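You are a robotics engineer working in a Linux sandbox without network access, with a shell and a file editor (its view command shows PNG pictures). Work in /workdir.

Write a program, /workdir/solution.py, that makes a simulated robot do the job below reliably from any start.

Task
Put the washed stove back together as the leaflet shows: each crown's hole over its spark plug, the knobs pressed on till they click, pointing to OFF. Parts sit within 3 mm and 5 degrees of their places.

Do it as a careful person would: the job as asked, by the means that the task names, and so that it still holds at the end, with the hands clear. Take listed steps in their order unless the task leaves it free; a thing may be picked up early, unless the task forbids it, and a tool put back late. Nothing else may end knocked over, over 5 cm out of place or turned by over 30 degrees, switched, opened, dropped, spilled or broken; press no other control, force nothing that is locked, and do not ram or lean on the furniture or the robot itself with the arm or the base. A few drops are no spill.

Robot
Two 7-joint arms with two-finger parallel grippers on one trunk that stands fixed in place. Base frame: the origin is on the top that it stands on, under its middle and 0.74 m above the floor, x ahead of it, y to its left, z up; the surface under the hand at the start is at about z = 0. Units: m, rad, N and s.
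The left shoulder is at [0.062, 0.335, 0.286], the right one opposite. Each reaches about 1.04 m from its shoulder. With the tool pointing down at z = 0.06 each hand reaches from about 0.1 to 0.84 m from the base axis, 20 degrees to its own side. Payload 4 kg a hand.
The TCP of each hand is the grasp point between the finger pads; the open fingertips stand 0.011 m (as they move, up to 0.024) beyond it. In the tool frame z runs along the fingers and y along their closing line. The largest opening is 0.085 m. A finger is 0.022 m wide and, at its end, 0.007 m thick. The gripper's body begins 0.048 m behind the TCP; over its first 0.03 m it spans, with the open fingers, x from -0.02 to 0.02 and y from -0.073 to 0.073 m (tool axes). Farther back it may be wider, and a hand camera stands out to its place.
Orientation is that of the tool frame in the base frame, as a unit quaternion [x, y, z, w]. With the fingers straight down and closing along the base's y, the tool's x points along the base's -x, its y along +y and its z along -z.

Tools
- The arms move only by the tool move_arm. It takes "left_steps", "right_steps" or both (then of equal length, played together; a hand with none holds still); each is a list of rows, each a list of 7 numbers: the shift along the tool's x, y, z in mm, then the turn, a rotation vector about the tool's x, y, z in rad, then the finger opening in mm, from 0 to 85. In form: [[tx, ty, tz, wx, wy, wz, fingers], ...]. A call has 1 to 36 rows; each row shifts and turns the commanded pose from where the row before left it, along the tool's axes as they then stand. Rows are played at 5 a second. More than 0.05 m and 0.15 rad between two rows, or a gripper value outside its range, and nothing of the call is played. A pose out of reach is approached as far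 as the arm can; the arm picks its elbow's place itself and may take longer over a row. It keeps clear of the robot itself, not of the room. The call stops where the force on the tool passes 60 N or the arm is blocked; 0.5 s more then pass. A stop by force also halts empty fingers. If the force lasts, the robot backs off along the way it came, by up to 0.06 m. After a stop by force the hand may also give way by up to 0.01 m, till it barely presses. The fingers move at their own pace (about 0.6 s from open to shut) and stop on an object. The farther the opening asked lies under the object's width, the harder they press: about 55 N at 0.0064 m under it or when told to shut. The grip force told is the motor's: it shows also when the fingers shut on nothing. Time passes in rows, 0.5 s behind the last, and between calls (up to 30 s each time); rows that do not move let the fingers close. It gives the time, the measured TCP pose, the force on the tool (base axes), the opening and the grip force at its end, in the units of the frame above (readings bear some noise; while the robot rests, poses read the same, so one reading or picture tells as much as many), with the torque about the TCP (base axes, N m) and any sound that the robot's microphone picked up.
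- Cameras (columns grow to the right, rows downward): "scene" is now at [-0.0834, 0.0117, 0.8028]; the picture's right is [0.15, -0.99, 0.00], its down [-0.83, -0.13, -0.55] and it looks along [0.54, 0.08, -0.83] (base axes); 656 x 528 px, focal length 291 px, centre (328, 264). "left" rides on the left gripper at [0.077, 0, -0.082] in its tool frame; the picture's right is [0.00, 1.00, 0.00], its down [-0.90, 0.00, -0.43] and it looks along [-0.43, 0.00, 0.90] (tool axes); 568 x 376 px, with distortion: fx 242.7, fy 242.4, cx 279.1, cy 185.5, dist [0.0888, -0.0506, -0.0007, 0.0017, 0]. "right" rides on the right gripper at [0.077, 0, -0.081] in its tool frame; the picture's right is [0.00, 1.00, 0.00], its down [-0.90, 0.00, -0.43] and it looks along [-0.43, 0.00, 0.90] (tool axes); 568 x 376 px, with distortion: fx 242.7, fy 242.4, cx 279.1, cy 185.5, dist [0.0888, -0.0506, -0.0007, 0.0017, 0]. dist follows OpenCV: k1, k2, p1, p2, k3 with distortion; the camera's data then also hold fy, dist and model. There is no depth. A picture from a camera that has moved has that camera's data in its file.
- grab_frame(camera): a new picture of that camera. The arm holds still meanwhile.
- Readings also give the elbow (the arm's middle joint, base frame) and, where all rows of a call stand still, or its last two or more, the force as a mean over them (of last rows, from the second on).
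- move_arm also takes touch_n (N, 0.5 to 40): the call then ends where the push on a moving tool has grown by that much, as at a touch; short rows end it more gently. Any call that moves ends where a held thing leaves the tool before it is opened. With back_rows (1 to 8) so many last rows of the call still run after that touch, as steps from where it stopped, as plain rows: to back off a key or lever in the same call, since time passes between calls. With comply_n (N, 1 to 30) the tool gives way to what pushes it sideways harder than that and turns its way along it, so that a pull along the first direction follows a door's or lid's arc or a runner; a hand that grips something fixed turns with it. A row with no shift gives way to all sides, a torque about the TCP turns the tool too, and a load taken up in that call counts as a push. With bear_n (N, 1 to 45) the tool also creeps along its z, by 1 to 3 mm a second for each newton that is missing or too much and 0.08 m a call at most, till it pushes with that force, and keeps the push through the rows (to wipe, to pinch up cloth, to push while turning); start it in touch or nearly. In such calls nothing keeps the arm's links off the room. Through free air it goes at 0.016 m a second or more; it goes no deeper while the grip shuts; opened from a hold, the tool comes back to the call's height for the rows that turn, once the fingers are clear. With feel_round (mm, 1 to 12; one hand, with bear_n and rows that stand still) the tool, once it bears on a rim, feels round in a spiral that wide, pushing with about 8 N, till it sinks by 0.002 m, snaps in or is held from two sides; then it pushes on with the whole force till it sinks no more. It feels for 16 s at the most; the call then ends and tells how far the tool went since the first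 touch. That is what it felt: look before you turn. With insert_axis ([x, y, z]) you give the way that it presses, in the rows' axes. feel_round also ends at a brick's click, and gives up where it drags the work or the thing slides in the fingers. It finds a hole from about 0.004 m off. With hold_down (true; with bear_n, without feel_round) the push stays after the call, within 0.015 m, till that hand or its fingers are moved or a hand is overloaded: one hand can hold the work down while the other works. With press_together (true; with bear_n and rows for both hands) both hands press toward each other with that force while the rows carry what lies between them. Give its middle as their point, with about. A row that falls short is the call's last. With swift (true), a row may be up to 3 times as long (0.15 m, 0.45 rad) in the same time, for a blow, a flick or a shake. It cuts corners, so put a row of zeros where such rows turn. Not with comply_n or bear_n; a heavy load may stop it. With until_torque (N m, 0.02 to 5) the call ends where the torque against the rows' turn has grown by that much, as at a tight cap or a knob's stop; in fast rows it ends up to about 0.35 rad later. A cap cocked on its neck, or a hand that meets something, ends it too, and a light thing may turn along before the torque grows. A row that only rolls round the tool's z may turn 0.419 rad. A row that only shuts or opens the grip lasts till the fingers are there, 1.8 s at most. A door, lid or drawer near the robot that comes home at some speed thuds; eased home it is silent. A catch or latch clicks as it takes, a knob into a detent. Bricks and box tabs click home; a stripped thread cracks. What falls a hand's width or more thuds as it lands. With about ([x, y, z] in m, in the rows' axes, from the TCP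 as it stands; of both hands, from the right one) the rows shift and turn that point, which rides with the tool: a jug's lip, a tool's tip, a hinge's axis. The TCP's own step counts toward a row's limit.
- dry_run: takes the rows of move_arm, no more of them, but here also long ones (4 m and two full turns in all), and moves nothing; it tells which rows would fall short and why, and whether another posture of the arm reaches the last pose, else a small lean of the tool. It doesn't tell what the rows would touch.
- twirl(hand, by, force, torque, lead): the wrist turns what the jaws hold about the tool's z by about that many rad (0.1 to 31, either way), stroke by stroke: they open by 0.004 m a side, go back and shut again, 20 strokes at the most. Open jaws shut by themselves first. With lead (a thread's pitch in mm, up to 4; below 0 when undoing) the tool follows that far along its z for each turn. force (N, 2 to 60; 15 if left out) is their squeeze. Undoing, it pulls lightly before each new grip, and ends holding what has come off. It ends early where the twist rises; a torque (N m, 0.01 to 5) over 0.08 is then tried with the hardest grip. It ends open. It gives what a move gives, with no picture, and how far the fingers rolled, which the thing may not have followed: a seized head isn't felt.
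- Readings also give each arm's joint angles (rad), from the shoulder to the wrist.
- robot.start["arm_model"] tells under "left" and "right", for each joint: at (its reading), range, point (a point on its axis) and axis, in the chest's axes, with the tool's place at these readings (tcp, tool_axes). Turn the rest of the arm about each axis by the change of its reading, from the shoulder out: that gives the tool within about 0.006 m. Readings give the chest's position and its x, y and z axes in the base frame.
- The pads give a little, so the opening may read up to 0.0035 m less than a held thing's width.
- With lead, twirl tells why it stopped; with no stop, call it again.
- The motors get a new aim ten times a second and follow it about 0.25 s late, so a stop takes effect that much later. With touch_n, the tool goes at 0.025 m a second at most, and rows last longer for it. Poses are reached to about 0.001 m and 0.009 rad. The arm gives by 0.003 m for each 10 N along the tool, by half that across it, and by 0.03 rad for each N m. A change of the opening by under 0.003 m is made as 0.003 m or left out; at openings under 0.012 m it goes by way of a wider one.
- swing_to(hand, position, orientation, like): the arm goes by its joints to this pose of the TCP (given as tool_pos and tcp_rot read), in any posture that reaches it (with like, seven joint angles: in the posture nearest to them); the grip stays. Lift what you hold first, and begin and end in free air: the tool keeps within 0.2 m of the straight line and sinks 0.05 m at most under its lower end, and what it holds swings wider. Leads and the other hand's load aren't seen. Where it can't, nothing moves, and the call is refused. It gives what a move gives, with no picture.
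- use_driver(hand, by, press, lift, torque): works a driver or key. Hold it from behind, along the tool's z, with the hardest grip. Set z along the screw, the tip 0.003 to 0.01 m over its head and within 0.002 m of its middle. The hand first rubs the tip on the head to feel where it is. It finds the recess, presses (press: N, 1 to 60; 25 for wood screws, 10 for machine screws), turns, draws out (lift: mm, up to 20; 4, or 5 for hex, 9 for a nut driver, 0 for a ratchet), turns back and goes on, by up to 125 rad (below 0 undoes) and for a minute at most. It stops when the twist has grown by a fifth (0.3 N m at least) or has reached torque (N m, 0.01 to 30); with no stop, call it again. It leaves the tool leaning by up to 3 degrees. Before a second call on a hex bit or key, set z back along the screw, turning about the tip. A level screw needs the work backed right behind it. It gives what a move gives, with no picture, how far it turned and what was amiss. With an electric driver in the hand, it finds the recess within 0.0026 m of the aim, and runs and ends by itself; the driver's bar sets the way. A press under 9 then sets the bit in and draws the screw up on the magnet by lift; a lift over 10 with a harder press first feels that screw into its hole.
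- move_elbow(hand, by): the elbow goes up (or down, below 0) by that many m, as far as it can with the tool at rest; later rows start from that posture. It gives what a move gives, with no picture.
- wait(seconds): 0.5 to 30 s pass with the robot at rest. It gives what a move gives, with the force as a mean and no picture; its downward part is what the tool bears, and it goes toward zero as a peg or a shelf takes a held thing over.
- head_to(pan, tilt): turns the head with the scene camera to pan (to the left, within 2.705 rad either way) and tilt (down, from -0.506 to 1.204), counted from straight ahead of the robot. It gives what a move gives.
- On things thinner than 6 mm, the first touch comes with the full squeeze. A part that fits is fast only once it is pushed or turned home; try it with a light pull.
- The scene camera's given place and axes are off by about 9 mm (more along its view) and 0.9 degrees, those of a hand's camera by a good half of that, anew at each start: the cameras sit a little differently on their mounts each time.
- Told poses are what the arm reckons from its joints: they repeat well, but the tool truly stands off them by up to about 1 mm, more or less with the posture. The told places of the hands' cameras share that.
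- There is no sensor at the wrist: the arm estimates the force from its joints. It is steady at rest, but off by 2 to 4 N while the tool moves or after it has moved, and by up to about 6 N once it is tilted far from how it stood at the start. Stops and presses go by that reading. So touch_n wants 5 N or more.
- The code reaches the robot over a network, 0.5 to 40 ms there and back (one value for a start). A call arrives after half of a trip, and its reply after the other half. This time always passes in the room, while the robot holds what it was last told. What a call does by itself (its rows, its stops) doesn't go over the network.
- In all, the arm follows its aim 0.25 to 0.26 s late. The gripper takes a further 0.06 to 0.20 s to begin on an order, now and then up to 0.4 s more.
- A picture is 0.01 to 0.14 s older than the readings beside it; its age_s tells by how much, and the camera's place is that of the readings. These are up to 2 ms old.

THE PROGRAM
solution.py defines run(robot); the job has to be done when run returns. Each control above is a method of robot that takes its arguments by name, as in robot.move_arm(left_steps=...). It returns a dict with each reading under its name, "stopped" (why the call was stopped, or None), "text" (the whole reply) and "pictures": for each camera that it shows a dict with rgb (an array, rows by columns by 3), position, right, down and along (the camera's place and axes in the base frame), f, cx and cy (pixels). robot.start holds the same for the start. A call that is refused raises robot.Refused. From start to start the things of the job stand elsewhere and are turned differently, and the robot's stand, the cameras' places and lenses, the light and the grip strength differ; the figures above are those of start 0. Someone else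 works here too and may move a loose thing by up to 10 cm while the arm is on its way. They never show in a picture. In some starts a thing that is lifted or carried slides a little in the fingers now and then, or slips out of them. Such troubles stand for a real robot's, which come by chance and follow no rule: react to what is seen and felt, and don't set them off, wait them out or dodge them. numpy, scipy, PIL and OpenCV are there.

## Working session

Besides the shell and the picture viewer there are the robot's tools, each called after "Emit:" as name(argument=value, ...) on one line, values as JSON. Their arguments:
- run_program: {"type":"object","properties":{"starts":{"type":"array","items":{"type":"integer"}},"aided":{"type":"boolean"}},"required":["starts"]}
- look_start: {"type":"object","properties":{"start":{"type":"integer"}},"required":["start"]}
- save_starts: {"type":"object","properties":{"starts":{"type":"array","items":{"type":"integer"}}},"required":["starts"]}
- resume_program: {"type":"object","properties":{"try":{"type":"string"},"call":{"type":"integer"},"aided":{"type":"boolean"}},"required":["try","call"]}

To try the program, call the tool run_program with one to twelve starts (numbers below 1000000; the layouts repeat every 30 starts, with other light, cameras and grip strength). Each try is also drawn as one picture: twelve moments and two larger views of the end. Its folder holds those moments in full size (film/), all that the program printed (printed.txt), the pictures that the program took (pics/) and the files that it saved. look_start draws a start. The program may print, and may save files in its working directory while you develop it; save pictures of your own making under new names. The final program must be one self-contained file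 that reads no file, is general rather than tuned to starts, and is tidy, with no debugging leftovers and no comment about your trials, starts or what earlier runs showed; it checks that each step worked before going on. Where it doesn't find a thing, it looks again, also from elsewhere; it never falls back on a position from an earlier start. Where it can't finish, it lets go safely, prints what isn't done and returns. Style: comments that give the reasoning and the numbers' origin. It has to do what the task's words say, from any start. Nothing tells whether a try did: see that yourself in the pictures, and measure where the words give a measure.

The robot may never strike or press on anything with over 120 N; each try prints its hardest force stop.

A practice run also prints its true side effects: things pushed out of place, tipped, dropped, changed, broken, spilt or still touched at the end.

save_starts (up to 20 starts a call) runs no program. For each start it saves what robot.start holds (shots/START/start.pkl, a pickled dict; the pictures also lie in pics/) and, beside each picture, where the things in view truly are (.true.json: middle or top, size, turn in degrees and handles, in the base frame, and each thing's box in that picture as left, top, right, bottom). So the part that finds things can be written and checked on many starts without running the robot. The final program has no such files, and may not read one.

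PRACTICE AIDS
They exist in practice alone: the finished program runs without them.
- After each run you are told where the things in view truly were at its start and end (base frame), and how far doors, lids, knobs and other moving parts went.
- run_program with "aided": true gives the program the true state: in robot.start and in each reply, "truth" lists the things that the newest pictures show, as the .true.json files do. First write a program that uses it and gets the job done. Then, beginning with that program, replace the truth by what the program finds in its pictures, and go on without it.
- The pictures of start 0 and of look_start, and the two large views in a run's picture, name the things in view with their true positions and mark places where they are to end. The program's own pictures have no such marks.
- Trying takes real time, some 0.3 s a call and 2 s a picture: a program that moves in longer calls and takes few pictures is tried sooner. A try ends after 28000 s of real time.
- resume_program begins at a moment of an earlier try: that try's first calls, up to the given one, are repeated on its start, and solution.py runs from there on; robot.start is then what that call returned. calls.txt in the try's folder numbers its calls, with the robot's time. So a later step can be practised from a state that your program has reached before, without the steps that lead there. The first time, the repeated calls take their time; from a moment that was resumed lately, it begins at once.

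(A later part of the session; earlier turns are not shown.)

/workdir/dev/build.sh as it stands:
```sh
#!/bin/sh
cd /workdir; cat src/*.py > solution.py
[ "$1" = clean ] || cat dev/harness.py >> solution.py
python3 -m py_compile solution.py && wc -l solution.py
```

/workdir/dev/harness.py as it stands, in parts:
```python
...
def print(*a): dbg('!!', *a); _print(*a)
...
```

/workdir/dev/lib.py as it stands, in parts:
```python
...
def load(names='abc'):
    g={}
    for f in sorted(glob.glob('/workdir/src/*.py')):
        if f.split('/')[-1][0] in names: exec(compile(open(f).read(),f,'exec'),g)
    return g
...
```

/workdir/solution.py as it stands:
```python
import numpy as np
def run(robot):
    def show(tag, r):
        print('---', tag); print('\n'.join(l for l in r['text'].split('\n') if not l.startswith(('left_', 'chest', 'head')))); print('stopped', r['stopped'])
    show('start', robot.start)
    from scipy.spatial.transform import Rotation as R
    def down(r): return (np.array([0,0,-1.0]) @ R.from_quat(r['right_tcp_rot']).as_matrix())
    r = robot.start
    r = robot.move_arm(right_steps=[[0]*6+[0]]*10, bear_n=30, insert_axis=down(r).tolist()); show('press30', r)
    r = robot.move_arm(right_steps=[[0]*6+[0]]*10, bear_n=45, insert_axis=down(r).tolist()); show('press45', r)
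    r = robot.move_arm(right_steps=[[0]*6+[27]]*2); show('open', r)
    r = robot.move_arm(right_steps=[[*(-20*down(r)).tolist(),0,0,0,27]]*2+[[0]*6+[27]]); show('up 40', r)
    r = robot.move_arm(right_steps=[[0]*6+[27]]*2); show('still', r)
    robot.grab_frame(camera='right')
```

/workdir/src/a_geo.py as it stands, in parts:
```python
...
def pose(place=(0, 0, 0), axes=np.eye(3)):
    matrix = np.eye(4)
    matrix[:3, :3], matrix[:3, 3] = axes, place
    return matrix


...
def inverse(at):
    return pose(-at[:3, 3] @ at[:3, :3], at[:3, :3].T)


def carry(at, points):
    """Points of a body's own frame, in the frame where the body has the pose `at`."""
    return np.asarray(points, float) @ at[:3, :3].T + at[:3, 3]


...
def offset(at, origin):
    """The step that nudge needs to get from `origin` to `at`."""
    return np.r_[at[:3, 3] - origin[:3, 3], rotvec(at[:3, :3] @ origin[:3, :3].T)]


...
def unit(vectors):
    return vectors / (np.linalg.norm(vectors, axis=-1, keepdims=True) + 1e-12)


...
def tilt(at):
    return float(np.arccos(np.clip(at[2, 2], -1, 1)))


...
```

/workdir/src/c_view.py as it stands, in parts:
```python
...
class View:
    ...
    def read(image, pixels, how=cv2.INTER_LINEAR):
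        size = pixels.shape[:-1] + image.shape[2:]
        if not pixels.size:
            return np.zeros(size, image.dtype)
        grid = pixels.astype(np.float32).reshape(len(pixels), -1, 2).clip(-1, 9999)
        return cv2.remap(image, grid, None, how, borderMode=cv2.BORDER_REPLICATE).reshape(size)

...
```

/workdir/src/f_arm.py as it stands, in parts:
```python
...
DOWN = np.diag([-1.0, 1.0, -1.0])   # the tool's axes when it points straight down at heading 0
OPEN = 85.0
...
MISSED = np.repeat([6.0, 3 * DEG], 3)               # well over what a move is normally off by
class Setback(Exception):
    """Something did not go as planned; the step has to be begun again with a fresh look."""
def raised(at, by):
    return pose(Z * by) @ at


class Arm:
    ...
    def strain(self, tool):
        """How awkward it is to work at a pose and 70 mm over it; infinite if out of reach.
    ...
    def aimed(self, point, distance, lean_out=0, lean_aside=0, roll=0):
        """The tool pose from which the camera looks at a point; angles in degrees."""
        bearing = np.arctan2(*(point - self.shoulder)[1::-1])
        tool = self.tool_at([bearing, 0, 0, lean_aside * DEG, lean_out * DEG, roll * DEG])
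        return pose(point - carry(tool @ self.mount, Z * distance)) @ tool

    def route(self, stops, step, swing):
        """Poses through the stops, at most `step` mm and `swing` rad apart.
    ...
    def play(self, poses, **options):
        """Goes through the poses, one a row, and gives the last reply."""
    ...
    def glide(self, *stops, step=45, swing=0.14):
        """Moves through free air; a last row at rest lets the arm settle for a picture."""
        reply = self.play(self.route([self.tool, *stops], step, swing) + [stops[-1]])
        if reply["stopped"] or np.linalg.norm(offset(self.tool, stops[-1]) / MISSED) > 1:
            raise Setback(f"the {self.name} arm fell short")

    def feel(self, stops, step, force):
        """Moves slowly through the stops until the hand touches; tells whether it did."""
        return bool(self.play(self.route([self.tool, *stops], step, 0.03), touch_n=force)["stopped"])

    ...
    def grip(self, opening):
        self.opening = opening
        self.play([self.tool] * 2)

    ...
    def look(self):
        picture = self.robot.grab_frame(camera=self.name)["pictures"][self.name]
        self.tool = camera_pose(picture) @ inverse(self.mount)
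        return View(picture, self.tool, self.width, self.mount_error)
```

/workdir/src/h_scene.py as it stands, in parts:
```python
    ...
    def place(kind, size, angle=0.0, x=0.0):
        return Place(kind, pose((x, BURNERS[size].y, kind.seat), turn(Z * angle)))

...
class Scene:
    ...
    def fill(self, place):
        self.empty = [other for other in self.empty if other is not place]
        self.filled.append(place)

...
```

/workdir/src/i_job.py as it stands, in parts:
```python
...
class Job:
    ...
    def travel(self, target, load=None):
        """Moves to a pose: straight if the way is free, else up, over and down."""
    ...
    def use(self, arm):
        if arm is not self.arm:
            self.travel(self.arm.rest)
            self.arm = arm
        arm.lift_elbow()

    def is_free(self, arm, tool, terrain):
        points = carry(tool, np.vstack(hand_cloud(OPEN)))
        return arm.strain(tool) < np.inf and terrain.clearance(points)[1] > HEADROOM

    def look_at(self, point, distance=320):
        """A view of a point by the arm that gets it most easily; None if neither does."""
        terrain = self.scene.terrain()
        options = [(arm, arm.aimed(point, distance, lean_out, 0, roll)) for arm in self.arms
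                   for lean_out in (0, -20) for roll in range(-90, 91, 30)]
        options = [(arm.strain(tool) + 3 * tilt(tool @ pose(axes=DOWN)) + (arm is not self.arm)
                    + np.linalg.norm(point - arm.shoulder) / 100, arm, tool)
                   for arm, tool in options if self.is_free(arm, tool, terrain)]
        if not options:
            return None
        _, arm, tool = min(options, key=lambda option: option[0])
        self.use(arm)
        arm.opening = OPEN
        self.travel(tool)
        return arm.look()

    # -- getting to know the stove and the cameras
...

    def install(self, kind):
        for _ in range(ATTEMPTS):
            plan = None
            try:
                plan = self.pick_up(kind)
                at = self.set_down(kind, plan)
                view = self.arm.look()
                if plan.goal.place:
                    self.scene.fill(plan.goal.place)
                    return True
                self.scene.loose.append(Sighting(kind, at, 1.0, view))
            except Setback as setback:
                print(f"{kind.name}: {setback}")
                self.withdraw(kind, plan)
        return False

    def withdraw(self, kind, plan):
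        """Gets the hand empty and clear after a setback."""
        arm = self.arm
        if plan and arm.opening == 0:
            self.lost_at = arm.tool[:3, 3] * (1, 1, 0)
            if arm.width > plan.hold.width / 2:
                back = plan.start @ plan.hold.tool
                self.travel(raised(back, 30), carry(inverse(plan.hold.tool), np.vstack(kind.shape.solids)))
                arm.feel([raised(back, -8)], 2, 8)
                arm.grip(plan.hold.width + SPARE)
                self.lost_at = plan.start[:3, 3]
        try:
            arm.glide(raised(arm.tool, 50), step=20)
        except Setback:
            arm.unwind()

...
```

```bash
cd /workdir; python3 - <<'E'
import re
def sub(f, a, b):
    s=open(f).read(); assert s.count(a)==1,(f,a,s.count(a)); open(f,'w').write(s.replace(a,b))
sub('src/f_arm.py','''        reply = self.play(self.route([self.tool, *stops], step, swing) + [stops[-1]])
        if reply["stopped"] or np.linalg.norm(offset(self.tool, stops[-1]) / MISSED) > 1:
            raise Setback(f"the {self.name} arm fell short")
''','''        for way in (stops, stops[-1:]):
            reply = self.play(self.route([self.tool, *way], step, swing) + [stops[-1]])
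            if reply["stopped"] or "out of reach" in reply["text"]:
                break
            # After a press, the first move is short by what the arm gave; the second makes it up.
            if np.linalg.norm(offset(self.tool, stops[-1]) / MISSED) < 1:
                return
        raise Setback(f"the {self.name} arm fell short")
''')
sub('src/i_job.py','''    def look_at(self, point, distance=320):
        """A view of a point by the arm that gets it most easily; None if neither does."""
        terrain = self.scene.terrain()
        options = [(arm, arm.aimed(point, distance, lean_out, 0, roll)) for arm in self.arms
                   for lean_out in (0, -20) for roll in range(-90, 91, 30)]
        options = [(arm.strain(tool) + 3 * tilt(tool @ pose(axes=DOWN)) + (arm is not self.arm)
                    + np.linalg.norm(point - arm.shoulder) / 100, arm, tool)
                   for arm, tool in options if self.is_free(arm, tool, terrain)]
        if not options:
            return None
        _, arm, tool = min(options, key=lambda option: option[0])
        self.use(arm)
        arm.opening = OPEN
        self.travel(tool)
        return arm.look()
''','''    def look_at(self, point, distance=320, slant=25, others=()):
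        """A view of a point, about `slant` degrees from the vertical and from another side than
        the other views, by the arm that gets it most easily; None if neither does."""
        options = []
        for arm, *angles in itertools.product(self.arms, range(-24, 13, 12), range(-24, 25, 12),
                                              range(-120, 121, 30)):
            tool = arm.aimed(point, distance, *angles)
            sight = (tool @ arm.mount)[:3, 2]
            likeness = [unit(sight[:2]) @ unit((point - view.pose[:3, 3])[:2]) for view in others]
            cost = (arm.strain(tool) + 3 * tilt(tool @ pose(axes=DOWN)) + 8 * max([0.2, *likeness])
                    + abs(np.arccos(-sight[2]) / DEG - slant) / 3 + 3 * (arm is not self.arm)
                    + np.linalg.norm(point - arm.shoulder) / 100)
            options.append((cost, arm, tool))
        terrain = self.scene.terrain()
        for _, arm, tool in sorted(options, key=lambda option: option[0]):
            if self.is_free(arm, tool, terrain):
                self.use(arm)
                arm.opening = OPEN
                self.travel(tool)
                return arm.look()
        return None
''')
sub('src/i_job.py','''                    self.scene.fill(plan.goal.place)
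                    return True
''','''                    self.scene.fill(plan.goal.place)
                    self.inspect(plan.goal.place, view)
                    return True
''')
sub('src/i_job.py','''    def install(self, kind):
''','''    def inspect(self, place, view):
        middle, views = carry(self.scene.stove @ place.at, Z * 5), []
        for _ in range(2 if place.kind in CAPS.values() else 0):
            views.append(self.look_at(middle, 210, 48, views))

    def install(self, kind):
''')
sub('src/i_job.py','''                self.travel(raised(back, 30), carry(inverse(plan.hold.tool), np.vstack(kind.shape.solids)))
                arm.feel([raised(back, -8)], 2, 8)
                arm.grip(plan.hold.width + SPARE)
                self.lost_at = plan.start[:3, 3]
''','''                try:
                    self.travel(raised(back, 30), carry(inverse(plan.hold.tool), np.vstack(kind.shape.solids)))
                    arm.feel([raised(back, -8)], 2, 8)
                except Setback:
                    pass
                self.lost_at = arm.tool[:3, 3] * (1, 1, 0)
            arm.grip(plan.hold.width + SPARE)
''')
sub('src/i_job.py','''        self.travel(self.arm.rest)
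        print(''','''        for y in (90, -90):
            views = []
            for _ in range(2):
                views.append(self.look_at(carry(self.scene.stove, (-50, y, 20)), 260, 40, views))
        self.travel(self.arm.rest)
        print(''')
E
dev/build.sh; python3 - <<'E'
import pickle
d=pickle.load(open('/workdir/shots/0/start.pkl','rb')); print(d['text'][-900:])
E
```

```text
1515 solution.py
t: 0.0
left_tool_pos: [0.3669, 0.084, 0.3396]
left_tcp_rot: [-0.002, 1.0, -0.001, 0.0]
left_contact_force: [0.0, 0.0, 0.0]
left_wrist_torque: [0.0, 0.0, 0.0]
left_gripper_width: 0.0853
left_finger_force: 0.1
left_joint angles: [0.401, 0.218, -0.342, 1.52, 0.072, 1.415, 2.391]
left_elbow: [0.1441, 0.3011, 0.697]
right_tool_pos: [0.4135, -0.2014, 0.3664]
right_tcp_rot: [0.0, 1.0, 0.0, 0.0]
right_contact_force: [0.0, 0.0, 0.0]
right_wrist_torque: [0.0, 0.0, 0.0]
right_gripper_width: 0.0853
right_finger_force: 0.2
right_joint angles: [-0.541, 0.375, -1.279, 1.478, 0.358, 1.552, 2.417]
right_elbow: [0.182, -0.415, 0.68]
chest position: [0.0002, -0.0001, 0.2859]
chest axes: [[1.0, 0.0004, 0.0], [-0.0004, 1.0, 0.0], [0.0, 0.0, 1.0]]
head pan, tilt: [0.152, 0.988]
```

Emit:
run_program(starts=[1,2,3,4,5,6,7,8,10,17,24,28], aided=true)

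```text
start 1: the program ran to its end; ended at 464 s after 285 calls; force stops 0; side effects: none; picture: runs/010_start1/film.png
truly, at the start (base frame, m): table stove middle [0.377, 0.092, 0.045], turned -89.0 degrees; stove ring middle [0.285, 0.516, 0.019], turned -90.0 degrees; large stove crown middle [0.34, 0.384, 0.027], turned -15.0 degrees; centre stove cap middle [0.52, 0.365, 0.018], turned -90.0 degrees; large trivet middle [0.478, 0.574, 0.037], turned -49.0 degrees; small stove crown middle [0.229, -0.405, 0.011], turned 127.0 degrees; small stove cap middle [0.275, -0.19, 0.018], turned -90.0 degrees; small trivet middle [0.485, -0.2, 0.037], turned -105.0 degrees; medium stove crown middle [0.365, -0.275, 0.02], turned 60.0 degrees; medium stove cap middle [0.275, -0.28, 0.018], turned -90.0 degrees; medium trivet middle [0.492, -0.363, 0.037], turned -104.0 degrees; stove knob middle [0.15, 0.386, 0.014], turned -160.0 degrees; stove knob middle [0.159, -0.236, 0.014], turned -9.0 degrees; stove knob middle [0.341, -0.358, 0.022], turned 5.0 degrees; teal trivet board middle [0.385, -0.27, 0.009], turned -90.0 degrees; stove leaflet middle [0.64, 0.09, 0.133], turned -90.0 degrees
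truly, at the end (base frame, m): table stove middle [0.377, 0.092, 0.045], turned -89.0 degrees; stove ring middle [0.407, 0.212, 0.099], turned -151.0 degrees; large stove crown middle [0.407, 0.211, 0.092], turned -49.0 degrees; centre stove cap middle [0.407, 0.212, 0.112], turned 150.0 degrees; large trivet middle [0.407, 0.212, 0.095], turned -89.0 degrees; small stove crown middle [0.41, 0.081, 0.084], turned 41.0 degrees; small stove cap middle [0.41, 0.08, 0.096], turned -44.0 degrees; small trivet middle [0.41, 0.081, 0.095], turned -89.0 degrees; medium stove crown middle [0.412, -0.041, 0.085], turned -19.0 degrees; medium stove cap middle [0.411, -0.041, 0.098], turned -60.0 degrees; medium trivet middle [0.411, -0.041, 0.095], turned -89.0 degrees; stove knob middle [0.279, 0.21, 0.082], turned -89.0 degrees; stove knob middle [0.283, -0.043, 0.082], turned -90.0 degrees; stove knob middle [0.281, 0.078, 0.082], turned -89.0 degrees; yellow t-shirt middle [0.174, -0.6, 0.022], its own corners (two of the hem, then the upper outer ends) [[0.224, -0.576, 0.003], [0.169, -0.606, 0.002], [0.141, -0.538, 0.001], [0.217, -0.715, 0.001]], the middle of its top edge [0.128, -0.635, 0.002], 22% lying open; teal burner board middle [0.385, 0.45, 0.009], turned -90.0 degrees
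ring: it slipped out of the fingers
small trivet: it slipped out of the fingers
knob: the two looks at it disagree
not done: []

start 2: the program ran to its end; ended at 420 s after 252 calls; force stops 0; side effects: none; picture: runs/010_start2/film.png
truly, at the start (base frame, m): table stove middle [0.374, 0.191, 0.045], turned -89.0 degrees; stove ring middle [0.294, 0.617, 0.019], turned -86.0 degrees; large stove crown middle [0.357, 0.489, 0.027], turned -11.0 degrees; centre stove cap middle [0.538, 0.481, 0.018], turned -86.0 degrees; large trivet middle [0.477, 0.605, 0.037], turned -76.0 degrees; small stove crown middle [0.349, -0.094, 0.019], turned 96.0 degrees; small stove cap middle [0.275, -0.09, 0.018], turned -90.0 degrees; small trivet middle [0.523, -0.095, 0.037], turned 173.0 degrees; medium stove crown middle [0.365, -0.175, 0.02], turned 60.0 degrees; medium stove cap middle [0.275, -0.18, 0.018], turned -90.0 degrees; medium trivet middle [0.535, -0.257, 0.036], turned -115.0 degrees; stove knob middle [0.362, -0.307, 0.018], turned -13.0 degrees; stove knob middle [0.217, -0.3, 0.019], turned -70.0 degrees; teal trivet board middle [0.385, -0.17, 0.009], turned -90.0 degrees; stove leaflet middle [0.64, 0.19, 0.133], turned -90.0 degrees
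truly, at the end (base frame, m): table stove middle [0.374, 0.191, 0.045], turned -89.0 degrees; stove ring middle [0.404, 0.312, 0.099], turned -143.0 degrees; large stove crown middle [0.404, 0.311, 0.092], turned -49.0 degrees; centre stove cap middle [0.404, 0.31, 0.112], turned -159.0 degrees; large trivet middle [0.404, 0.312, 0.095], turned -179.0 degrees; small stove crown middle [0.405, 0.179, 0.084], turned 41.0 degrees; small stove cap middle [0.408, 0.177, 0.097], turned -60.0 degrees; small trivet middle [0.406, 0.18, 0.095], turned -179.0 degrees; medium stove crown middle [0.409, 0.059, 0.085], turned -19.0 degrees; medium stove cap middle [0.409, 0.059, 0.098], turned -75.0 degrees; medium trivet middle [0.409, 0.058, 0.095], turned -89.0 degrees; stove knob middle [0.278, 0.177, 0.082], turned -89.0 degrees; stove knob middle [0.362, -0.307, 0.018], turned -13.0 degrees; stove knob middle [0.27, -0.261, 0.021], turned 146.0 degrees; teal burner board middle [0.398, 0.558, 0.009], turned -86.0 degrees; yellow t-shirt middle [0.173, -0.5, 0.022], its own corners (two of the hem, then the upper outer ends) [[0.224, -0.476, 0.003], [0.169, -0.506, 0.002], [0.141, -0.438, 0.001], [0.217, -0.615, 0.001]], the middle of its top edge [0.128, -0.535, 0.002], 22% lying open
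small cap: it slipped out of the fingers
knob: it slipped out of the fingers
knob: no grip reaches it
knob: no grip reaches it
knob: no grip reaches it
knob: no grip reaches it
knob: no grip reaches it
knob: no grip reaches it
knob: no grip reaches it
not done: ['knob', 'knob']

start 3: the program ran to its end; ended at 462 s after 273 calls; force stops 0; side effects: none; picture: runs/010_start3/film.png
truly, at the start (base frame, m): table stove middle [0.371, 0.095, 0.045], turned -87.0 degrees; stove ring middle [0.285, 0.516, 0.019], turned -90.0 degrees; large stove crown middle [0.34, 0.384, 0.027], turned -15.0 degrees; centre stove cap middle [0.52, 0.365, 0.018], turned -90.0 degrees; large trivet middle [0.476, 0.587, 0.036], turned -136.0 degrees; small stove crown middle [0.346, -0.178, 0.019], turned -16.0 degrees; small stove cap middle [0.267, -0.189, 0.018], turned -88.0 degrees; small trivet middle [0.478, -0.193, 0.037], turned -103.0 degrees; medium stove crown middle [0.36, -0.271, 0.02], turned 62.0 degrees; medium stove cap middle [0.27, -0.279, 0.018], turned -88.0 degrees; medium trivet middle [0.515, -0.355, 0.036], turned -60.0 degrees; stove knob middle [0.141, 0.375, 0.014], turned -147.0 degrees; stove knob middle [0.381, -0.367, 0.022], turned -102.0 degrees; stove knob middle [0.235, -0.37, 0.022], turned -72.0 degrees; teal trivet board middle [0.38, -0.266, 0.009], turned -88.0 degrees; stove leaflet middle [0.64, 0.096, 0.133], turned -90.0 degrees
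truly, at the end (base frame, m): table stove middle [0.371, 0.095, 0.045], turned -87.0 degrees; stove ring middle [0.398, 0.216, 0.099], turned -146.0 degrees; large stove crown middle [0.398, 0.217, 0.092], turned -47.0 degrees; centre stove cap middle [0.399, 0.216, 0.113], turned 168.0 degrees; large trivet middle [0.396, 0.217, 0.095], turned -177.0 degrees; small stove crown middle [0.404, 0.084, 0.084], turned 43.0 degrees; small stove cap middle [0.405, 0.085, 0.097], turned -85.0 degrees; small trivet middle [0.405, 0.085, 0.095], turned -87.0 degrees; medium stove crown middle [0.411, -0.037, 0.085], turned -17.0 degrees; medium stove cap middle [0.411, -0.036, 0.098], turned -55.0 degrees; medium trivet middle [0.409, -0.037, 0.095], turned 3.0 degrees; stove knob middle [0.282, -0.043, 0.082], turned -87.0 degrees; stove knob middle [0.276, 0.078, 0.082], turned -87.0 degrees; stove knob middle [0.269, 0.21, 0.082], turned -87.0 degrees; yellow t-shirt middle [0.174, -0.6, 0.022], its own corners (two of the hem, then the upper outer ends) [[0.224, -0.576, 0.003], [0.169, -0.606, 0.002], [0.141, -0.538, 0.001], [0.217, -0.715, 0.001]], the middle of its top edge [0.128, -0.635, 0.002], 22% lying open; teal burner board middle [0.385, 0.45, 0.009], turned -90.0 degrees
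medium trivet: it slipped out of the fingers
not done: []

start 4: the program ran to its end; ended at 511 s after 309 calls; force stops 0; side effects: none; picture: runs/010_start4/film.png
truly, at the start (base frame, m): table stove middle [0.386, 0.08, 0.045], turned -90.0 degrees; stove ring middle [0.296, 0.527, 0.019], turned -92.0 degrees; large stove crown middle [0.346, 0.393, 0.027], turned -17.0 degrees; centre stove cap middle [0.526, 0.368, 0.018], turned -92.0 degrees; large trivet middle [0.552, 0.521, 0.036], turned 11.0 degrees; small stove crown middle [0.379, -0.195, 0.019], turned -81.0 degrees; small stove cap middle [0.273, -0.196, 0.018], turned -88.0 degrees; small trivet middle [0.531, -0.216, 0.037], turned 96.0 degrees; medium stove crown middle [0.375, -0.278, 0.02], turned -164.0 degrees; medium stove cap middle [0.276, -0.286, 0.018], turned -88.0 degrees; medium trivet middle [0.546, -0.344, 0.036], turned -92.0 degrees; stove knob middle [0.152, 0.378, 0.014], turned -3.0 degrees; stove knob middle [0.395, -0.403, 0.02], turned 105.0 degrees; stove knob middle [0.327, -0.379, 0.022], turned -71.0 degrees; teal trivet board middle [0.385, -0.272, 0.009], turned -88.0 degrees; stove leaflet middle [0.644, 0.096, 0.133], turned -91.0 degrees
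truly, at the end (base frame, m): table stove middle [0.386, 0.08, 0.045], turned -90.0 degrees; stove ring middle [0.419, 0.199, 0.099], turned -132.0 degrees; large stove crown middle [0.419, 0.199, 0.092], turned -49.0 degrees; centre stove cap middle [0.42, 0.199, 0.112], turned -107.0 degrees; large trivet middle [0.419, 0.2, 0.095], turned -90.0 degrees; small stove crown middle [0.419, 0.067, 0.084], turned 39.0 degrees; small stove cap middle [0.419, 0.068, 0.096], turned -102.0 degrees; small trivet middle [0.419, 0.068, 0.095], turned 90.0 degrees; medium stove crown middle [0.417, -0.053, 0.085], turned -20.0 degrees; medium stove cap middle [0.417, -0.054, 0.098], turned -58.0 degrees; medium trivet middle [0.418, -0.052, 0.095], turned 0.0 degrees; stove knob middle [0.291, 0.201, 0.082], turned -91.0 degrees; stove knob middle [0.29, 0.069, 0.082], turned -90.0 degrees; stove knob middle [0.289, -0.052, 0.082], turned -91.0 degrees; yellow t-shirt middle [0.173, -0.6, 0.022], its own corners (two of the hem, then the upper outer ends) [[0.224, -0.577, 0.003], [0.169, -0.606, 0.002], [0.141, -0.538, 0.001], [0.217, -0.715, 0.001]], the middle of its top edge [0.128, -0.635, 0.002], 22% lying open; teal burner board middle [0.394, 0.458, 0.009], turned -92.0 degrees
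ring: it slipped out of the fingers
ring: it isn't where it was
knob: it doesn't go into its place
not done: []

start 5: the program ran to its end; ended at 485 s after 303 calls; force stops 0; side effects: none; picture: runs/010_start5/film.png
truly, at the start (base frame, m): table stove middle [0.351, 0.097, 0.045], turned -88.0 degrees; stove ring middle [0.291, 0.526, 0.019], turned -92.0 degrees; large stove crown middle [0.341, 0.392, 0.027], turned -17.0 degrees; centre stove cap middle [0.52, 0.366, 0.018], turned -92.0 degrees; large trivet middle [0.529, 0.526, 0.036], turned 42.0 degrees; small stove crown middle [0.387, -0.188, 0.019], turned -89.0 degrees; small stove cap middle [0.276, -0.205, 0.018], turned -94.0 degrees; small trivet middle [0.484, -0.23, 0.037], turned -109.0 degrees; medium stove crown middle [0.359, -0.297, 0.02], turned 56.0 degrees; medium stove cap middle [0.269, -0.295, 0.018], turned -94.0 degrees; medium trivet middle [0.492, -0.394, 0.037], turned 49.0 degrees; stove knob middle [0.246, 0.386, 0.022], turned -67.0 degrees; stove knob middle [0.35, -0.398, 0.022], turned 38.0 degrees; stove knob middle [0.287, -0.391, 0.022], turned -163.0 degrees; teal trivet board middle [0.38, -0.293, 0.009], turned -94.0 degrees; stove leaflet middle [0.609, 0.071, 0.133], turned -89.0 degrees
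truly, at the end (base frame, m): table stove middle [0.351, 0.097, 0.045], turned -88.0 degrees; stove ring middle [0.379, 0.219, 0.099], turned -149.0 degrees; large stove crown middle [0.379, 0.219, 0.092], turned -50.0 degrees; centre stove cap middle [0.38, 0.218, 0.112], turned 150.0 degrees; large trivet middle [0.379, 0.218, 0.095], turned 2.0 degrees; small stove crown middle [0.383, 0.087, 0.084], turned 42.0 degrees; small stove cap middle [0.384, 0.088, 0.096], turned -78.0 degrees; small trivet middle [0.383, 0.086, 0.095], turned -88.0 degrees; medium stove crown middle [0.387, -0.035, 0.085], turned -19.0 degrees; medium stove cap middle [0.387, -0.036, 0.098], turned -59.0 degrees; medium trivet middle [0.388, -0.035, 0.095], turned 92.0 degrees; stove knob middle [0.251, 0.214, 0.082], turned -88.0 degrees; stove knob middle [0.35, -0.398, 0.022], turned 38.0 degrees; stove knob middle [0.259, -0.039, 0.082], turned -89.0 degrees; yellow t-shirt middle [0.174, -0.6, 0.022], its own corners (two of the hem, then the upper outer ends) [[0.224, -0.576, 0.003], [0.169, -0.606, 0.002], [0.141, -0.538, 0.001], [0.217, -0.715, 0.001]], the middle of its top edge [0.128, -0.635, 0.002], 22% lying open; teal burner board middle [0.389, 0.456, 0.009], turned -92.0 degrees
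large crown: it isn't where it was
ring: it doesn't go into its place
knob: it isn't where it was
knob: it isn't where it was
knob: it isn't where it was
knob: it isn't where it was
knob: it isn't where it was
knob: it isn't where it was
knob: it isn't where it was
knob: it isn't where it was
not done: ['knob']

start 6: the program ran to its end; ended at 464 s after 271 calls; force stops 0; side effects: none; picture: runs/010_start6/film.png
truly, at the start (base frame, m): table stove middle [0.356, 0.088, 0.045], turned -93.0 degrees; stove ring middle [0.269, 0.519, 0.019], turned -82.0 degrees; large stove crown middle [0.342, 0.396, 0.027], turned -7.0 degrees; centre stove cap middle [0.523, 0.403, 0.018], turned -82.0 degrees; large trivet middle [0.525, 0.574, 0.035], turned -103.0 degrees; small stove crown middle [0.365, -0.19, 0.019], turned -110.0 degrees; small stove cap middle [0.275, -0.19, 0.018], turned -90.0 degrees; small trivet middle [0.485, -0.2, 0.037], turned -105.0 degrees; medium stove crown middle [0.365, -0.275, 0.02], turned 60.0 degrees; medium stove cap middle [0.275, -0.28, 0.018], turned -90.0 degrees; medium trivet middle [0.496, -0.374, 0.037], turned 179.0 degrees; stove knob middle [0.227, 0.365, 0.022], turned -116.0 degrees; stove knob middle [0.376, -0.407, 0.018], turned -132.0 degrees; stove knob middle [0.235, -0.383, 0.022], turned 3.0 degrees; stove leaflet middle [0.64, 0.09, 0.133], turned -90.0 degrees; teal trivet board middle [0.385, -0.27, 0.009], turned -90.0 degrees
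truly, at the end (base frame, m): table stove middle [0.356, 0.088, 0.045], turned -93.0 degrees; stove ring middle [0.395, 0.206, 0.099], turned -147.0 degrees; large stove crown middle [0.395, 0.207, 0.092], turned -54.0 degrees; centre stove cap middle [0.394, 0.206, 0.112], turned -115.0 degrees; large trivet middle [0.395, 0.206, 0.095], turned 177.0 degrees; small stove crown middle [0.388, 0.074, 0.084], turned 38.0 degrees; small stove cap middle [0.389, 0.075, 0.096], turned -93.0 degrees; small trivet middle [0.388, 0.075, 0.095], turned -93.0 degrees; medium stove crown middle [0.382, -0.046, 0.085], turned -23.0 degrees; medium stove cap middle [0.382, -0.047, 0.098], turned -63.0 degrees; medium trivet middle [0.381, -0.046, 0.095], turned -93.0 degrees; stove knob middle [0.266, 0.212, 0.082], turned -93.0 degrees; stove knob middle [0.376, -0.408, 0.018], turned -132.0 degrees; stove knob middle [0.235, -0.383, 0.022], turned 3.0 degrees; yellow t-shirt middle [0.174, -0.6, 0.022], its own corners (two of the hem, then the upper outer ends) [[0.224, -0.576, 0.003], [0.169, -0.606, 0.002], [0.141, -0.538, 0.001], [0.217, -0.715, 0.001]], the middle of its top edge [0.128, -0.635, 0.002], 22% lying open; teal burner board middle [0.377, 0.468, 0.009], turned -82.0 degrees
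medium cap: it doesn't go into its place
knob: it isn't where it was
knob: no grip reaches it
knob: no grip reaches it
knob: no grip reaches it
knob: no grip reaches it
knob: no grip reaches it
knob: no grip reaches it
knob: no grip reaches it
not done: ['knob', 'knob']

start 7: the program ran to its end; ended at 497 s after 295 calls; force stops 0; side effects: none; picture: runs/010_start7/film.png
truly, at the start (base frame, m): table stove middle [0.311, 0.093, 0.045], turned -94.0 degrees; stove ring middle [0.225, 0.517, 0.019], turned -88.0 degrees; large stove crown middle [0.283, 0.387, 0.027], turned -13.0 degrees; centre stove cap middle [0.464, 0.373, 0.018], turned -88.0 degrees; large trivet middle [0.399, 0.604, 0.035], turned 159.0 degrees; small stove crown middle [0.345, -0.213, 0.019], turned -33.0 degrees; small stove cap middle [0.24, -0.193, 0.018], turned -93.0 degrees; small trivet middle [0.449, -0.213, 0.037], turned -108.0 degrees; medium stove crown middle [0.347, -0.314, 0.02], turned -98.0 degrees; medium stove cap middle [0.235, -0.283, 0.018], turned -93.0 degrees; medium trivet middle [0.478, -0.351, 0.037], turned -93.0 degrees; stove knob middle [0.155, 0.393, 0.019], turned 19.0 degrees; stove knob middle [0.329, -0.399, 0.022], turned 159.0 degrees; stove knob middle [0.212, -0.367, 0.022], turned -178.0 degrees; stove leaflet middle [0.59, 0.09, 0.133], turned -90.0 degrees; teal trivet board middle [0.346, -0.278, 0.009], turned -93.0 degrees
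truly, at the end (base frame, m): table stove middle [0.311, 0.093, 0.045], turned -94.0 degrees; stove ring middle [0.351, 0.211, 0.099], turned -135.0 degrees; large stove crown middle [0.352, 0.21, 0.092], turned -53.0 degrees; centre stove cap middle [0.352, 0.211, 0.112], turned -122.0 degrees; large trivet middle [0.351, 0.211, 0.095], turned 86.0 degrees; small stove cap middle [0.344, 0.08, 0.096], turned -83.0 degrees; small trivet middle [0.342, 0.08, 0.095], turned -94.0 degrees; medium stove crown middle [0.334, -0.041, 0.085], turned -24.0 degrees; medium stove cap middle [0.334, -0.042, 0.098], turned -65.0 degrees; medium trivet middle [0.333, -0.042, 0.095], turned -94.0 degrees; stove knob middle [0.215, 0.088, 0.082], turned -94.0 degrees; stove knob middle [0.224, 0.22, 0.082], turned -94.0 degrees; stove knob middle [0.206, -0.032, 0.082], turned -93.0 degrees; teal burner board middle [0.327, 0.454, 0.009], turned -88.0 degrees; yellow t-shirt middle [0.124, -0.6, 0.022], its own corners (two of the hem, then the upper outer ends) [[0.174, -0.576, 0.003], [0.119, -0.606, 0.002], [0.091, -0.538, 0.001], [0.167, -0.715, 0.001]], the middle of its top edge [0.078, -0.635, 0.002], 22% lying open; towel middle [0.129, 0.796, 0.024], its own corners [[0.178, 0.734, 0.02], [0.067, 0.678, 0.004], [0.136, 0.742, 0.064], [0.241, 0.967, 0.001]], 24% lying open
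large crown: the two looks at it disagree
knob: the left arm fell short
not done: []

start 8: the program ran to its end; ended at 454 s after 266 calls; force stops 0; side effects: none; picture: runs/010_start8/film.png
truly, at the start (base frame, m): table stove middle [0.358, 0.092, 0.045], turned -93.0 degrees; stove ring middle [0.29, 0.532, 0.019], turned -88.0 degrees; large stove crown middle [0.35, 0.403, 0.027], turned -13.0 degrees; centre stove cap middle [0.531, 0.391, 0.018], turned -88.0 degrees; large trivet middle [0.49, 0.566, 0.037], turned -178.0 degrees; small stove crown middle [0.365, -0.19, 0.019], turned -110.0 degrees; small stove cap middle [0.275, -0.19, 0.018], turned -90.0 degrees; small trivet middle [0.485, -0.2, 0.037], turned -105.0 degrees; medium stove crown middle [0.365, -0.275, 0.02], turned 60.0 degrees; medium stove cap middle [0.275, -0.28, 0.018], turned -90.0 degrees; medium trivet middle [0.508, -0.402, 0.035], turned -52.0 degrees; stove knob middle [0.17, 0.387, 0.014], turned -162.0 degrees; stove knob middle [0.356, -0.38, 0.022], turned -178.0 degrees; stove knob middle [0.275, -0.365, 0.022], turned -40.0 degrees; stove leaflet middle [0.631, 0.109, 0.133], turned -88.0 degrees; teal trivet board middle [0.385, -0.27, 0.009], turned -90.0 degrees
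truly, at the end (base frame, m): table stove middle [0.358, 0.092, 0.045], turned -93.0 degrees; stove ring middle [0.397, 0.209, 0.099], turned -152.0 degrees; large stove crown middle [0.396, 0.209, 0.092], turned -53.0 degrees; centre stove cap middle [0.397, 0.209, 0.112], turned -123.0 degrees; large trivet middle [0.397, 0.21, 0.095], turned 87.0 degrees; small stove crown middle [0.389, 0.079, 0.084], turned 37.0 degrees; small stove cap middle [0.39, 0.077, 0.097], turned -48.0 degrees; small trivet middle [0.389, 0.079, 0.095], turned -94.0 degrees; medium stove crown middle [0.382, -0.043, 0.085], turned -24.0 degrees; medium stove cap middle [0.381, -0.043, 0.098], turned -64.0 degrees; medium trivet middle [0.382, -0.042, 0.095], turned -3.0 degrees; stove knob middle [0.261, 0.086, 0.082], turned -93.0 degrees; stove knob middle [0.269, 0.217, 0.082], turned -93.0 degrees; stove knob middle [0.254, -0.035, 0.082], turned -93.0 degrees; yellow t-shirt middle [0.174, -0.6, 0.022], its own corners (two of the hem, then the upper outer ends) [[0.224, -0.576, 0.003], [0.169, -0.606, 0.002], [0.141, -0.538, 0.001], [0.217, -0.715, 0.001]], the middle of its top edge [0.128, -0.635, 0.002], 22% lying open; teal burner board middle [0.393, 0.47, 0.009], turned -88.0 degrees
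not done: []

start 10: the program ran to its end; ended at 291 s after 164 calls; force stops 0; side effects: none; picture: runs/010_start10/film.png
truly, at the start (base frame, m): table stove middle [0.32, 0.147, 0.045], turned -89.0 degrees; stove ring middle [0.23, 0.572, 0.019], turned -89.0 degrees; large stove crown middle [0.287, 0.441, 0.027], turned -14.0 degrees; centre stove cap middle [0.468, 0.425, 0.018], turned -89.0 degrees; large trivet middle [0.496, 0.574, 0.036], turned 45.0 degrees; small stove crown middle [0.316, -0.133, 0.019], turned -63.0 degrees; small stove cap middle [0.214, -0.14, 0.018], turned -92.0 degrees; small trivet middle [0.423, -0.158, 0.037], turned -107.0 degrees; medium stove crown middle [0.3, -0.229, 0.02], turned 58.0 degrees; medium stove cap middle [0.21, -0.23, 0.018], turned -92.0 degrees; medium trivet middle [0.45, -0.331, 0.036], turned 54.0 degrees; stove knob middle [0.325, -0.311, 0.022], turned -99.0 degrees; stove knob middle [0.201, -0.299, 0.022], turned 3.0 degrees; stove leaflet middle [0.589, 0.142, 0.133], turned -92.0 degrees; teal trivet board middle [0.321, -0.225, 0.009], turned -92.0 degrees; teal burner board middle [0.331, 0.507, 0.009], turned -89.0 degrees
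truly, at the end (base frame, m): table stove middle [0.32, 0.147, 0.045], turned -89.0 degrees; stove ring middle [0.35, 0.269, 0.099], turned -145.0 degrees; large stove crown middle [0.349, 0.267, 0.092], turned -48.0 degrees; centre stove cap middle [0.349, 0.268, 0.112], turned -178.0 degrees; large trivet middle [0.496, 0.574, 0.036], turned 45.0 degrees; small stove crown middle [0.353, 0.136, 0.084], turned 42.0 degrees; small stove cap middle [0.214, -0.14, 0.018], turned -92.0 degrees; small trivet middle [0.423, -0.158, 0.037], turned -107.0 degrees; medium stove crown middle [0.356, 0.015, 0.085], turned -18.0 degrees; medium stove cap middle [0.21, -0.23, 0.018], turned -92.0 degrees; medium trivet middle [0.45, -0.331, 0.036], turned 54.0 degrees; stove knob middle [0.325, -0.311, 0.022], turned -99.0 degrees; stove knob middle [0.201, -0.299, 0.022], turned 3.0 degrees; teal burner board middle [0.331, 0.507, 0.009], turned -89.0 degrees; yellow t-shirt middle [0.123, -0.55, 0.022], its own corners (two of the hem, then the upper outer ends) [[0.174, -0.526, 0.003], [0.119, -0.556, 0.002], [0.091, -0.488, 0.001], [0.167, -0.665, 0.001]], the middle of its top edge [0.078, -0.585, 0.002], 22% lying open; towel middle [0.129, 0.846, 0.024], its own corners [[0.178, 0.784, 0.02], [0.067, 0.728, 0.004], [0.136, 0.792, 0.064], [0.241, 1.017, 0.001]], 24% lying open
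small crown: it isn't where it was
ring: it doesn't go into its place
small cap: no grip reaches it
small cap: no grip reaches it
small cap: no grip reaches it
small cap: no grip reaches it
small cap: no grip reaches it
small cap: no grip reaches it
small cap: no grip reaches it
small cap: no grip reaches it
not done: ['small cap', 'medium cap', 'medium trivet', 'small trivet', 'large trivet', 'knob', 'knob', 'knob']

start 17: the program ran to its end; ended at 404 s after 234 calls; force stops 0; side effects: none; picture: runs/010_start17/film.png
truly, at the start (base frame, m): table stove middle [0.275, 0.14, 0.045], turned -90.0 degrees; stove ring middle [0.191, 0.579, 0.019], turned -92.0 degrees; large stove crown middle [0.242, 0.445, 0.027], turned -17.0 degrees; centre stove cap middle [0.421, 0.421, 0.018], turned -92.0 degrees; large trivet middle [0.469, 0.575, 0.035], turned -131.0 degrees; small stove crown middle [0.245, -0.11, 0.019], turned 23.0 degrees; small stove cap middle [0.175, -0.14, 0.018], turned -90.0 degrees; small trivet middle [0.417, -0.15, 0.037], turned 166.0 degrees; medium stove crown middle [0.265, -0.225, 0.02], turned 60.0 degrees; medium stove cap middle [0.175, -0.23, 0.018], turned -90.0 degrees; medium trivet middle [0.414, -0.347, 0.035], turned 7.0 degrees; stove knob middle [0.0, 0.43, 0.014], turned -142.0 degrees; stove knob middle [0.255, -0.31, 0.022], turned -125.0 degrees; stove knob middle [0.147, -0.344, 0.022], turned -85.0 degrees; stove leaflet middle [0.533, 0.151, 0.133], turned -91.0 degrees; teal trivet board middle [0.285, -0.22, 0.009], turned -90.0 degrees
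truly, at the end (base frame, m): table stove middle [0.275, 0.14, 0.045], turned -90.0 degrees; stove ring middle [0.308, 0.26, 0.099], turned 178.0 degrees; large stove crown middle [0.307, 0.261, 0.092], turned -50.0 degrees; centre stove cap middle [0.307, 0.26, 0.112], turned 177.0 degrees; large trivet middle [0.307, 0.261, 0.095], turned 180.0 degrees; small stove cap middle [0.308, 0.129, 0.096], turned -90.0 degrees; small trivet middle [0.307, 0.128, 0.095], turned -180.0 degrees; medium stove crown middle [0.307, 0.007, 0.085], turned -20.0 degrees; medium stove cap middle [0.307, 0.007, 0.098], turned -136.0 degrees; medium trivet middle [0.308, 0.008, 0.095], turned 90.0 degrees; stove knob middle [0.179, 0.128, 0.082], turned -90.0 degrees; stove knob middle [0.255, -0.31, 0.022], turned -125.0 degrees; stove knob middle [0.147, -0.344, 0.022], turned -85.0 degrees; teal burner board middle [0.289, 0.51, 0.009], turned -92.0 degrees; yellow t-shirt middle [0.073, -0.55, 0.022], its own corners (two of the hem, then the upper outer ends) [[0.124, -0.527, 0.003], [0.069, -0.556, 0.002], [0.041, -0.488, 0.001], [0.117, -0.665, 0.001]], the middle of its top edge [0.028, -0.585, 0.002], 22% lying open; towel middle [0.079, 0.846, 0.024], its own corners [[0.128, 0.784, 0.02], [0.017, 0.728, 0.004], [0.086, 0.792, 0.064], [0.191, 1.017, 0.001]], 24% lying open
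knob: no grip reaches it
knob: no grip reaches it
knob: no grip reaches it
knob: no grip reaches it
knob: no grip reaches it
knob: no grip reaches it
knob: no grip reaches it
knob: no grip reaches it
not done: ['knob', 'knob']

start 24: the program ran to its end; ended at 216 s after 129 calls; force stops 0; side effects: none; picture: runs/010_start24/film.png
truly, at the start (base frame, m): table stove middle [0.305, 0.146, 0.045], turned -88.0 degrees; stove ring middle [0.236, 0.566, 0.019], turned -89.0 degrees; large stove crown middle [0.294, 0.435, 0.027], turned -14.0 degrees; centre stove cap middle [0.474, 0.42, 0.018], turned -89.0 degrees; large trivet middle [0.518, 0.569, 0.035], turned -70.0 degrees; small stove crown middle [0.312, -0.125, 0.019], turned 52.0 degrees; small stove cap middle [0.225, -0.14, 0.018], turned -90.0 degrees; small trivet middle [0.435, -0.15, 0.037], turned -105.0 degrees; medium stove crown middle [0.315, -0.225, 0.02], turned 60.0 degrees; medium stove cap middle [0.225, -0.23, 0.018], turned -90.0 degrees; medium trivet middle [0.448, -0.316, 0.037], turned -101.0 degrees; stove knob middle [0.005, 0.411, 0.014], turned -43.0 degrees; stove knob middle [0.289, -0.301, 0.022], turned -23.0 degrees; stove knob middle [0.225, -0.315, 0.022], turned -40.0 degrees; stove leaflet middle [0.598, 0.136, 0.133], turned -90.0 degrees; teal trivet board middle [0.335, -0.22, 0.009], turned -90.0 degrees
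truly, at the end (base frame, m): table stove middle [0.305, 0.146, 0.045], turned -88.0 degrees; stove ring middle [0.333, 0.268, 0.099], turned -164.0 degrees; large stove crown middle [0.333, 0.268, 0.092], turned -49.0 degrees; centre stove cap middle [0.334, 0.267, 0.112], turned 153.0 degrees; large trivet middle [0.518, 0.569, 0.035], turned -70.0 degrees; small stove crown middle [0.338, 0.135, 0.084], turned 42.0 degrees; small stove cap middle [0.225, -0.14, 0.018], turned -90.0 degrees; small trivet middle [0.435, -0.15, 0.037], turned -105.0 degrees; medium stove crown middle [0.344, 0.014, 0.085], turned -17.0 degrees; medium stove cap middle [0.225, -0.23, 0.018], turned -90.0 degrees; medium trivet middle [0.448, -0.316, 0.037], turned -101.0 degrees; stove knob middle [0.005, 0.411, 0.014], turned -43.0 degrees; stove knob middle [0.289, -0.301, 0.022], turned -22.0 degrees; stove knob middle [0.225, -0.315, 0.022], turned -40.0 degrees; teal burner board middle [0.338, 0.502, 0.009], turned -89.0 degrees; yellow t-shirt middle [0.123, -0.55, 0.022], its own corners (two of the hem, then the upper outer ends) [[0.174, -0.527, 0.003], [0.119, -0.556, 0.002], [0.091, -0.488, 0.001], [0.167, -0.665, 0.001]], the middle of its top edge [0.078, -0.585, 0.002], 22% lying open
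small cap: it isn't where it was
small cap: no grip reaches it
small cap: no grip reaches it
small cap: no grip reaches it
small cap: no grip reaches it
small cap: no grip reaches it
small cap: no grip reaches it
small cap: no grip reaches it
not done: ['small cap', 'medium cap', 'medium trivet', 'small trivet', 'large trivet', 'knob', 'knob', 'knob']

start 28: the program ran to its end; ended at 505 s after 277 calls; force stops 0; side effects: none; picture: runs/010_start28/film.png
truly, at the start (base frame, m): table stove middle [0.308, 0.131, 0.045], turned -90.0 degrees; stove ring middle [0.261, 0.592, 0.019], turned -96.0 degrees; large stove crown middle [0.303, 0.455, 0.027], turned -21.0 degrees; centre stove cap middle [0.48, 0.419, 0.018], turned -96.0 degrees; large trivet middle [0.496, 0.554, 0.037], turned 142.0 degrees; small stove crown middle [0.319, -0.143, 0.019], turned -111.0 degrees; small stove cap middle [0.229, -0.141, 0.018], turned -91.0 degrees; small trivet middle [0.485, -0.173, 0.037], turned -153.0 degrees; medium stove crown middle [0.337, -0.272, 0.02], turned -107.0 degrees; medium stove cap middle [0.227, -0.231, 0.018], turned -91.0 degrees; medium trivet middle [0.455, -0.354, 0.035], turned -8.0 degrees; stove knob middle [0.059, 0.448, 0.014], turned -162.0 degrees; stove knob middle [0.306, -0.355, 0.02], turned 23.0 degrees; stove knob middle [0.172, -0.336, 0.022], turned 100.0 degrees; teal trivet board middle [0.337, -0.224, 0.009], turned -91.0 degrees; stove leaflet middle [0.59, 0.14, 0.133], turned -90.0 degrees
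truly, at the end (base frame, m): table stove middle [0.308, 0.131, 0.045], turned -90.0 degrees; stove ring middle [0.341, 0.251, 0.099], turned -171.0 degrees; large stove crown middle [0.341, 0.251, 0.092], turned -50.0 degrees; centre stove cap middle [0.34, 0.251, 0.112], turned -171.0 degrees; large trivet middle [0.341, 0.25, 0.095], turned 90.0 degrees; small stove cap middle [0.341, 0.12, 0.096], turned -106.0 degrees; small trivet middle [0.34, 0.119, 0.095], turned -90.0 degrees; medium stove crown middle [0.34, -0.002, 0.085], turned -20.0 degrees; medium stove cap middle [0.34, -0.002, 0.098], turned -77.0 degrees; medium trivet middle [0.339, -0.002, 0.095], turned 0.0 degrees; stove knob middle [0.211, -0.002, 0.082], turned -91.0 degrees; stove knob middle [0.212, 0.251, 0.082], turned -90.0 degrees; stove knob middle [0.212, 0.119, 0.082], turned -90.0 degrees; teal burner board middle [0.354, 0.517, 0.009], turned -96.0 degrees; yellow t-shirt middle [0.123, -0.55, 0.022], its own corners (two of the hem, then the upper outer ends) [[0.174, -0.527, 0.003], [0.119, -0.556, 0.002], [0.091, -0.488, 0.001], [0.167, -0.665, 0.001]], the middle of its top edge [0.078, -0.585, 0.002], 22% lying open; towel middle [0.129, 0.846, 0.024], its own corners [[0.179, 0.784, 0.02], [0.068, 0.728, 0.004], [0.136, 0.792, 0.064], [0.241, 1.017, 0.001]], 24% lying open
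centre cap: the two looks at it disagree
not done: []
```

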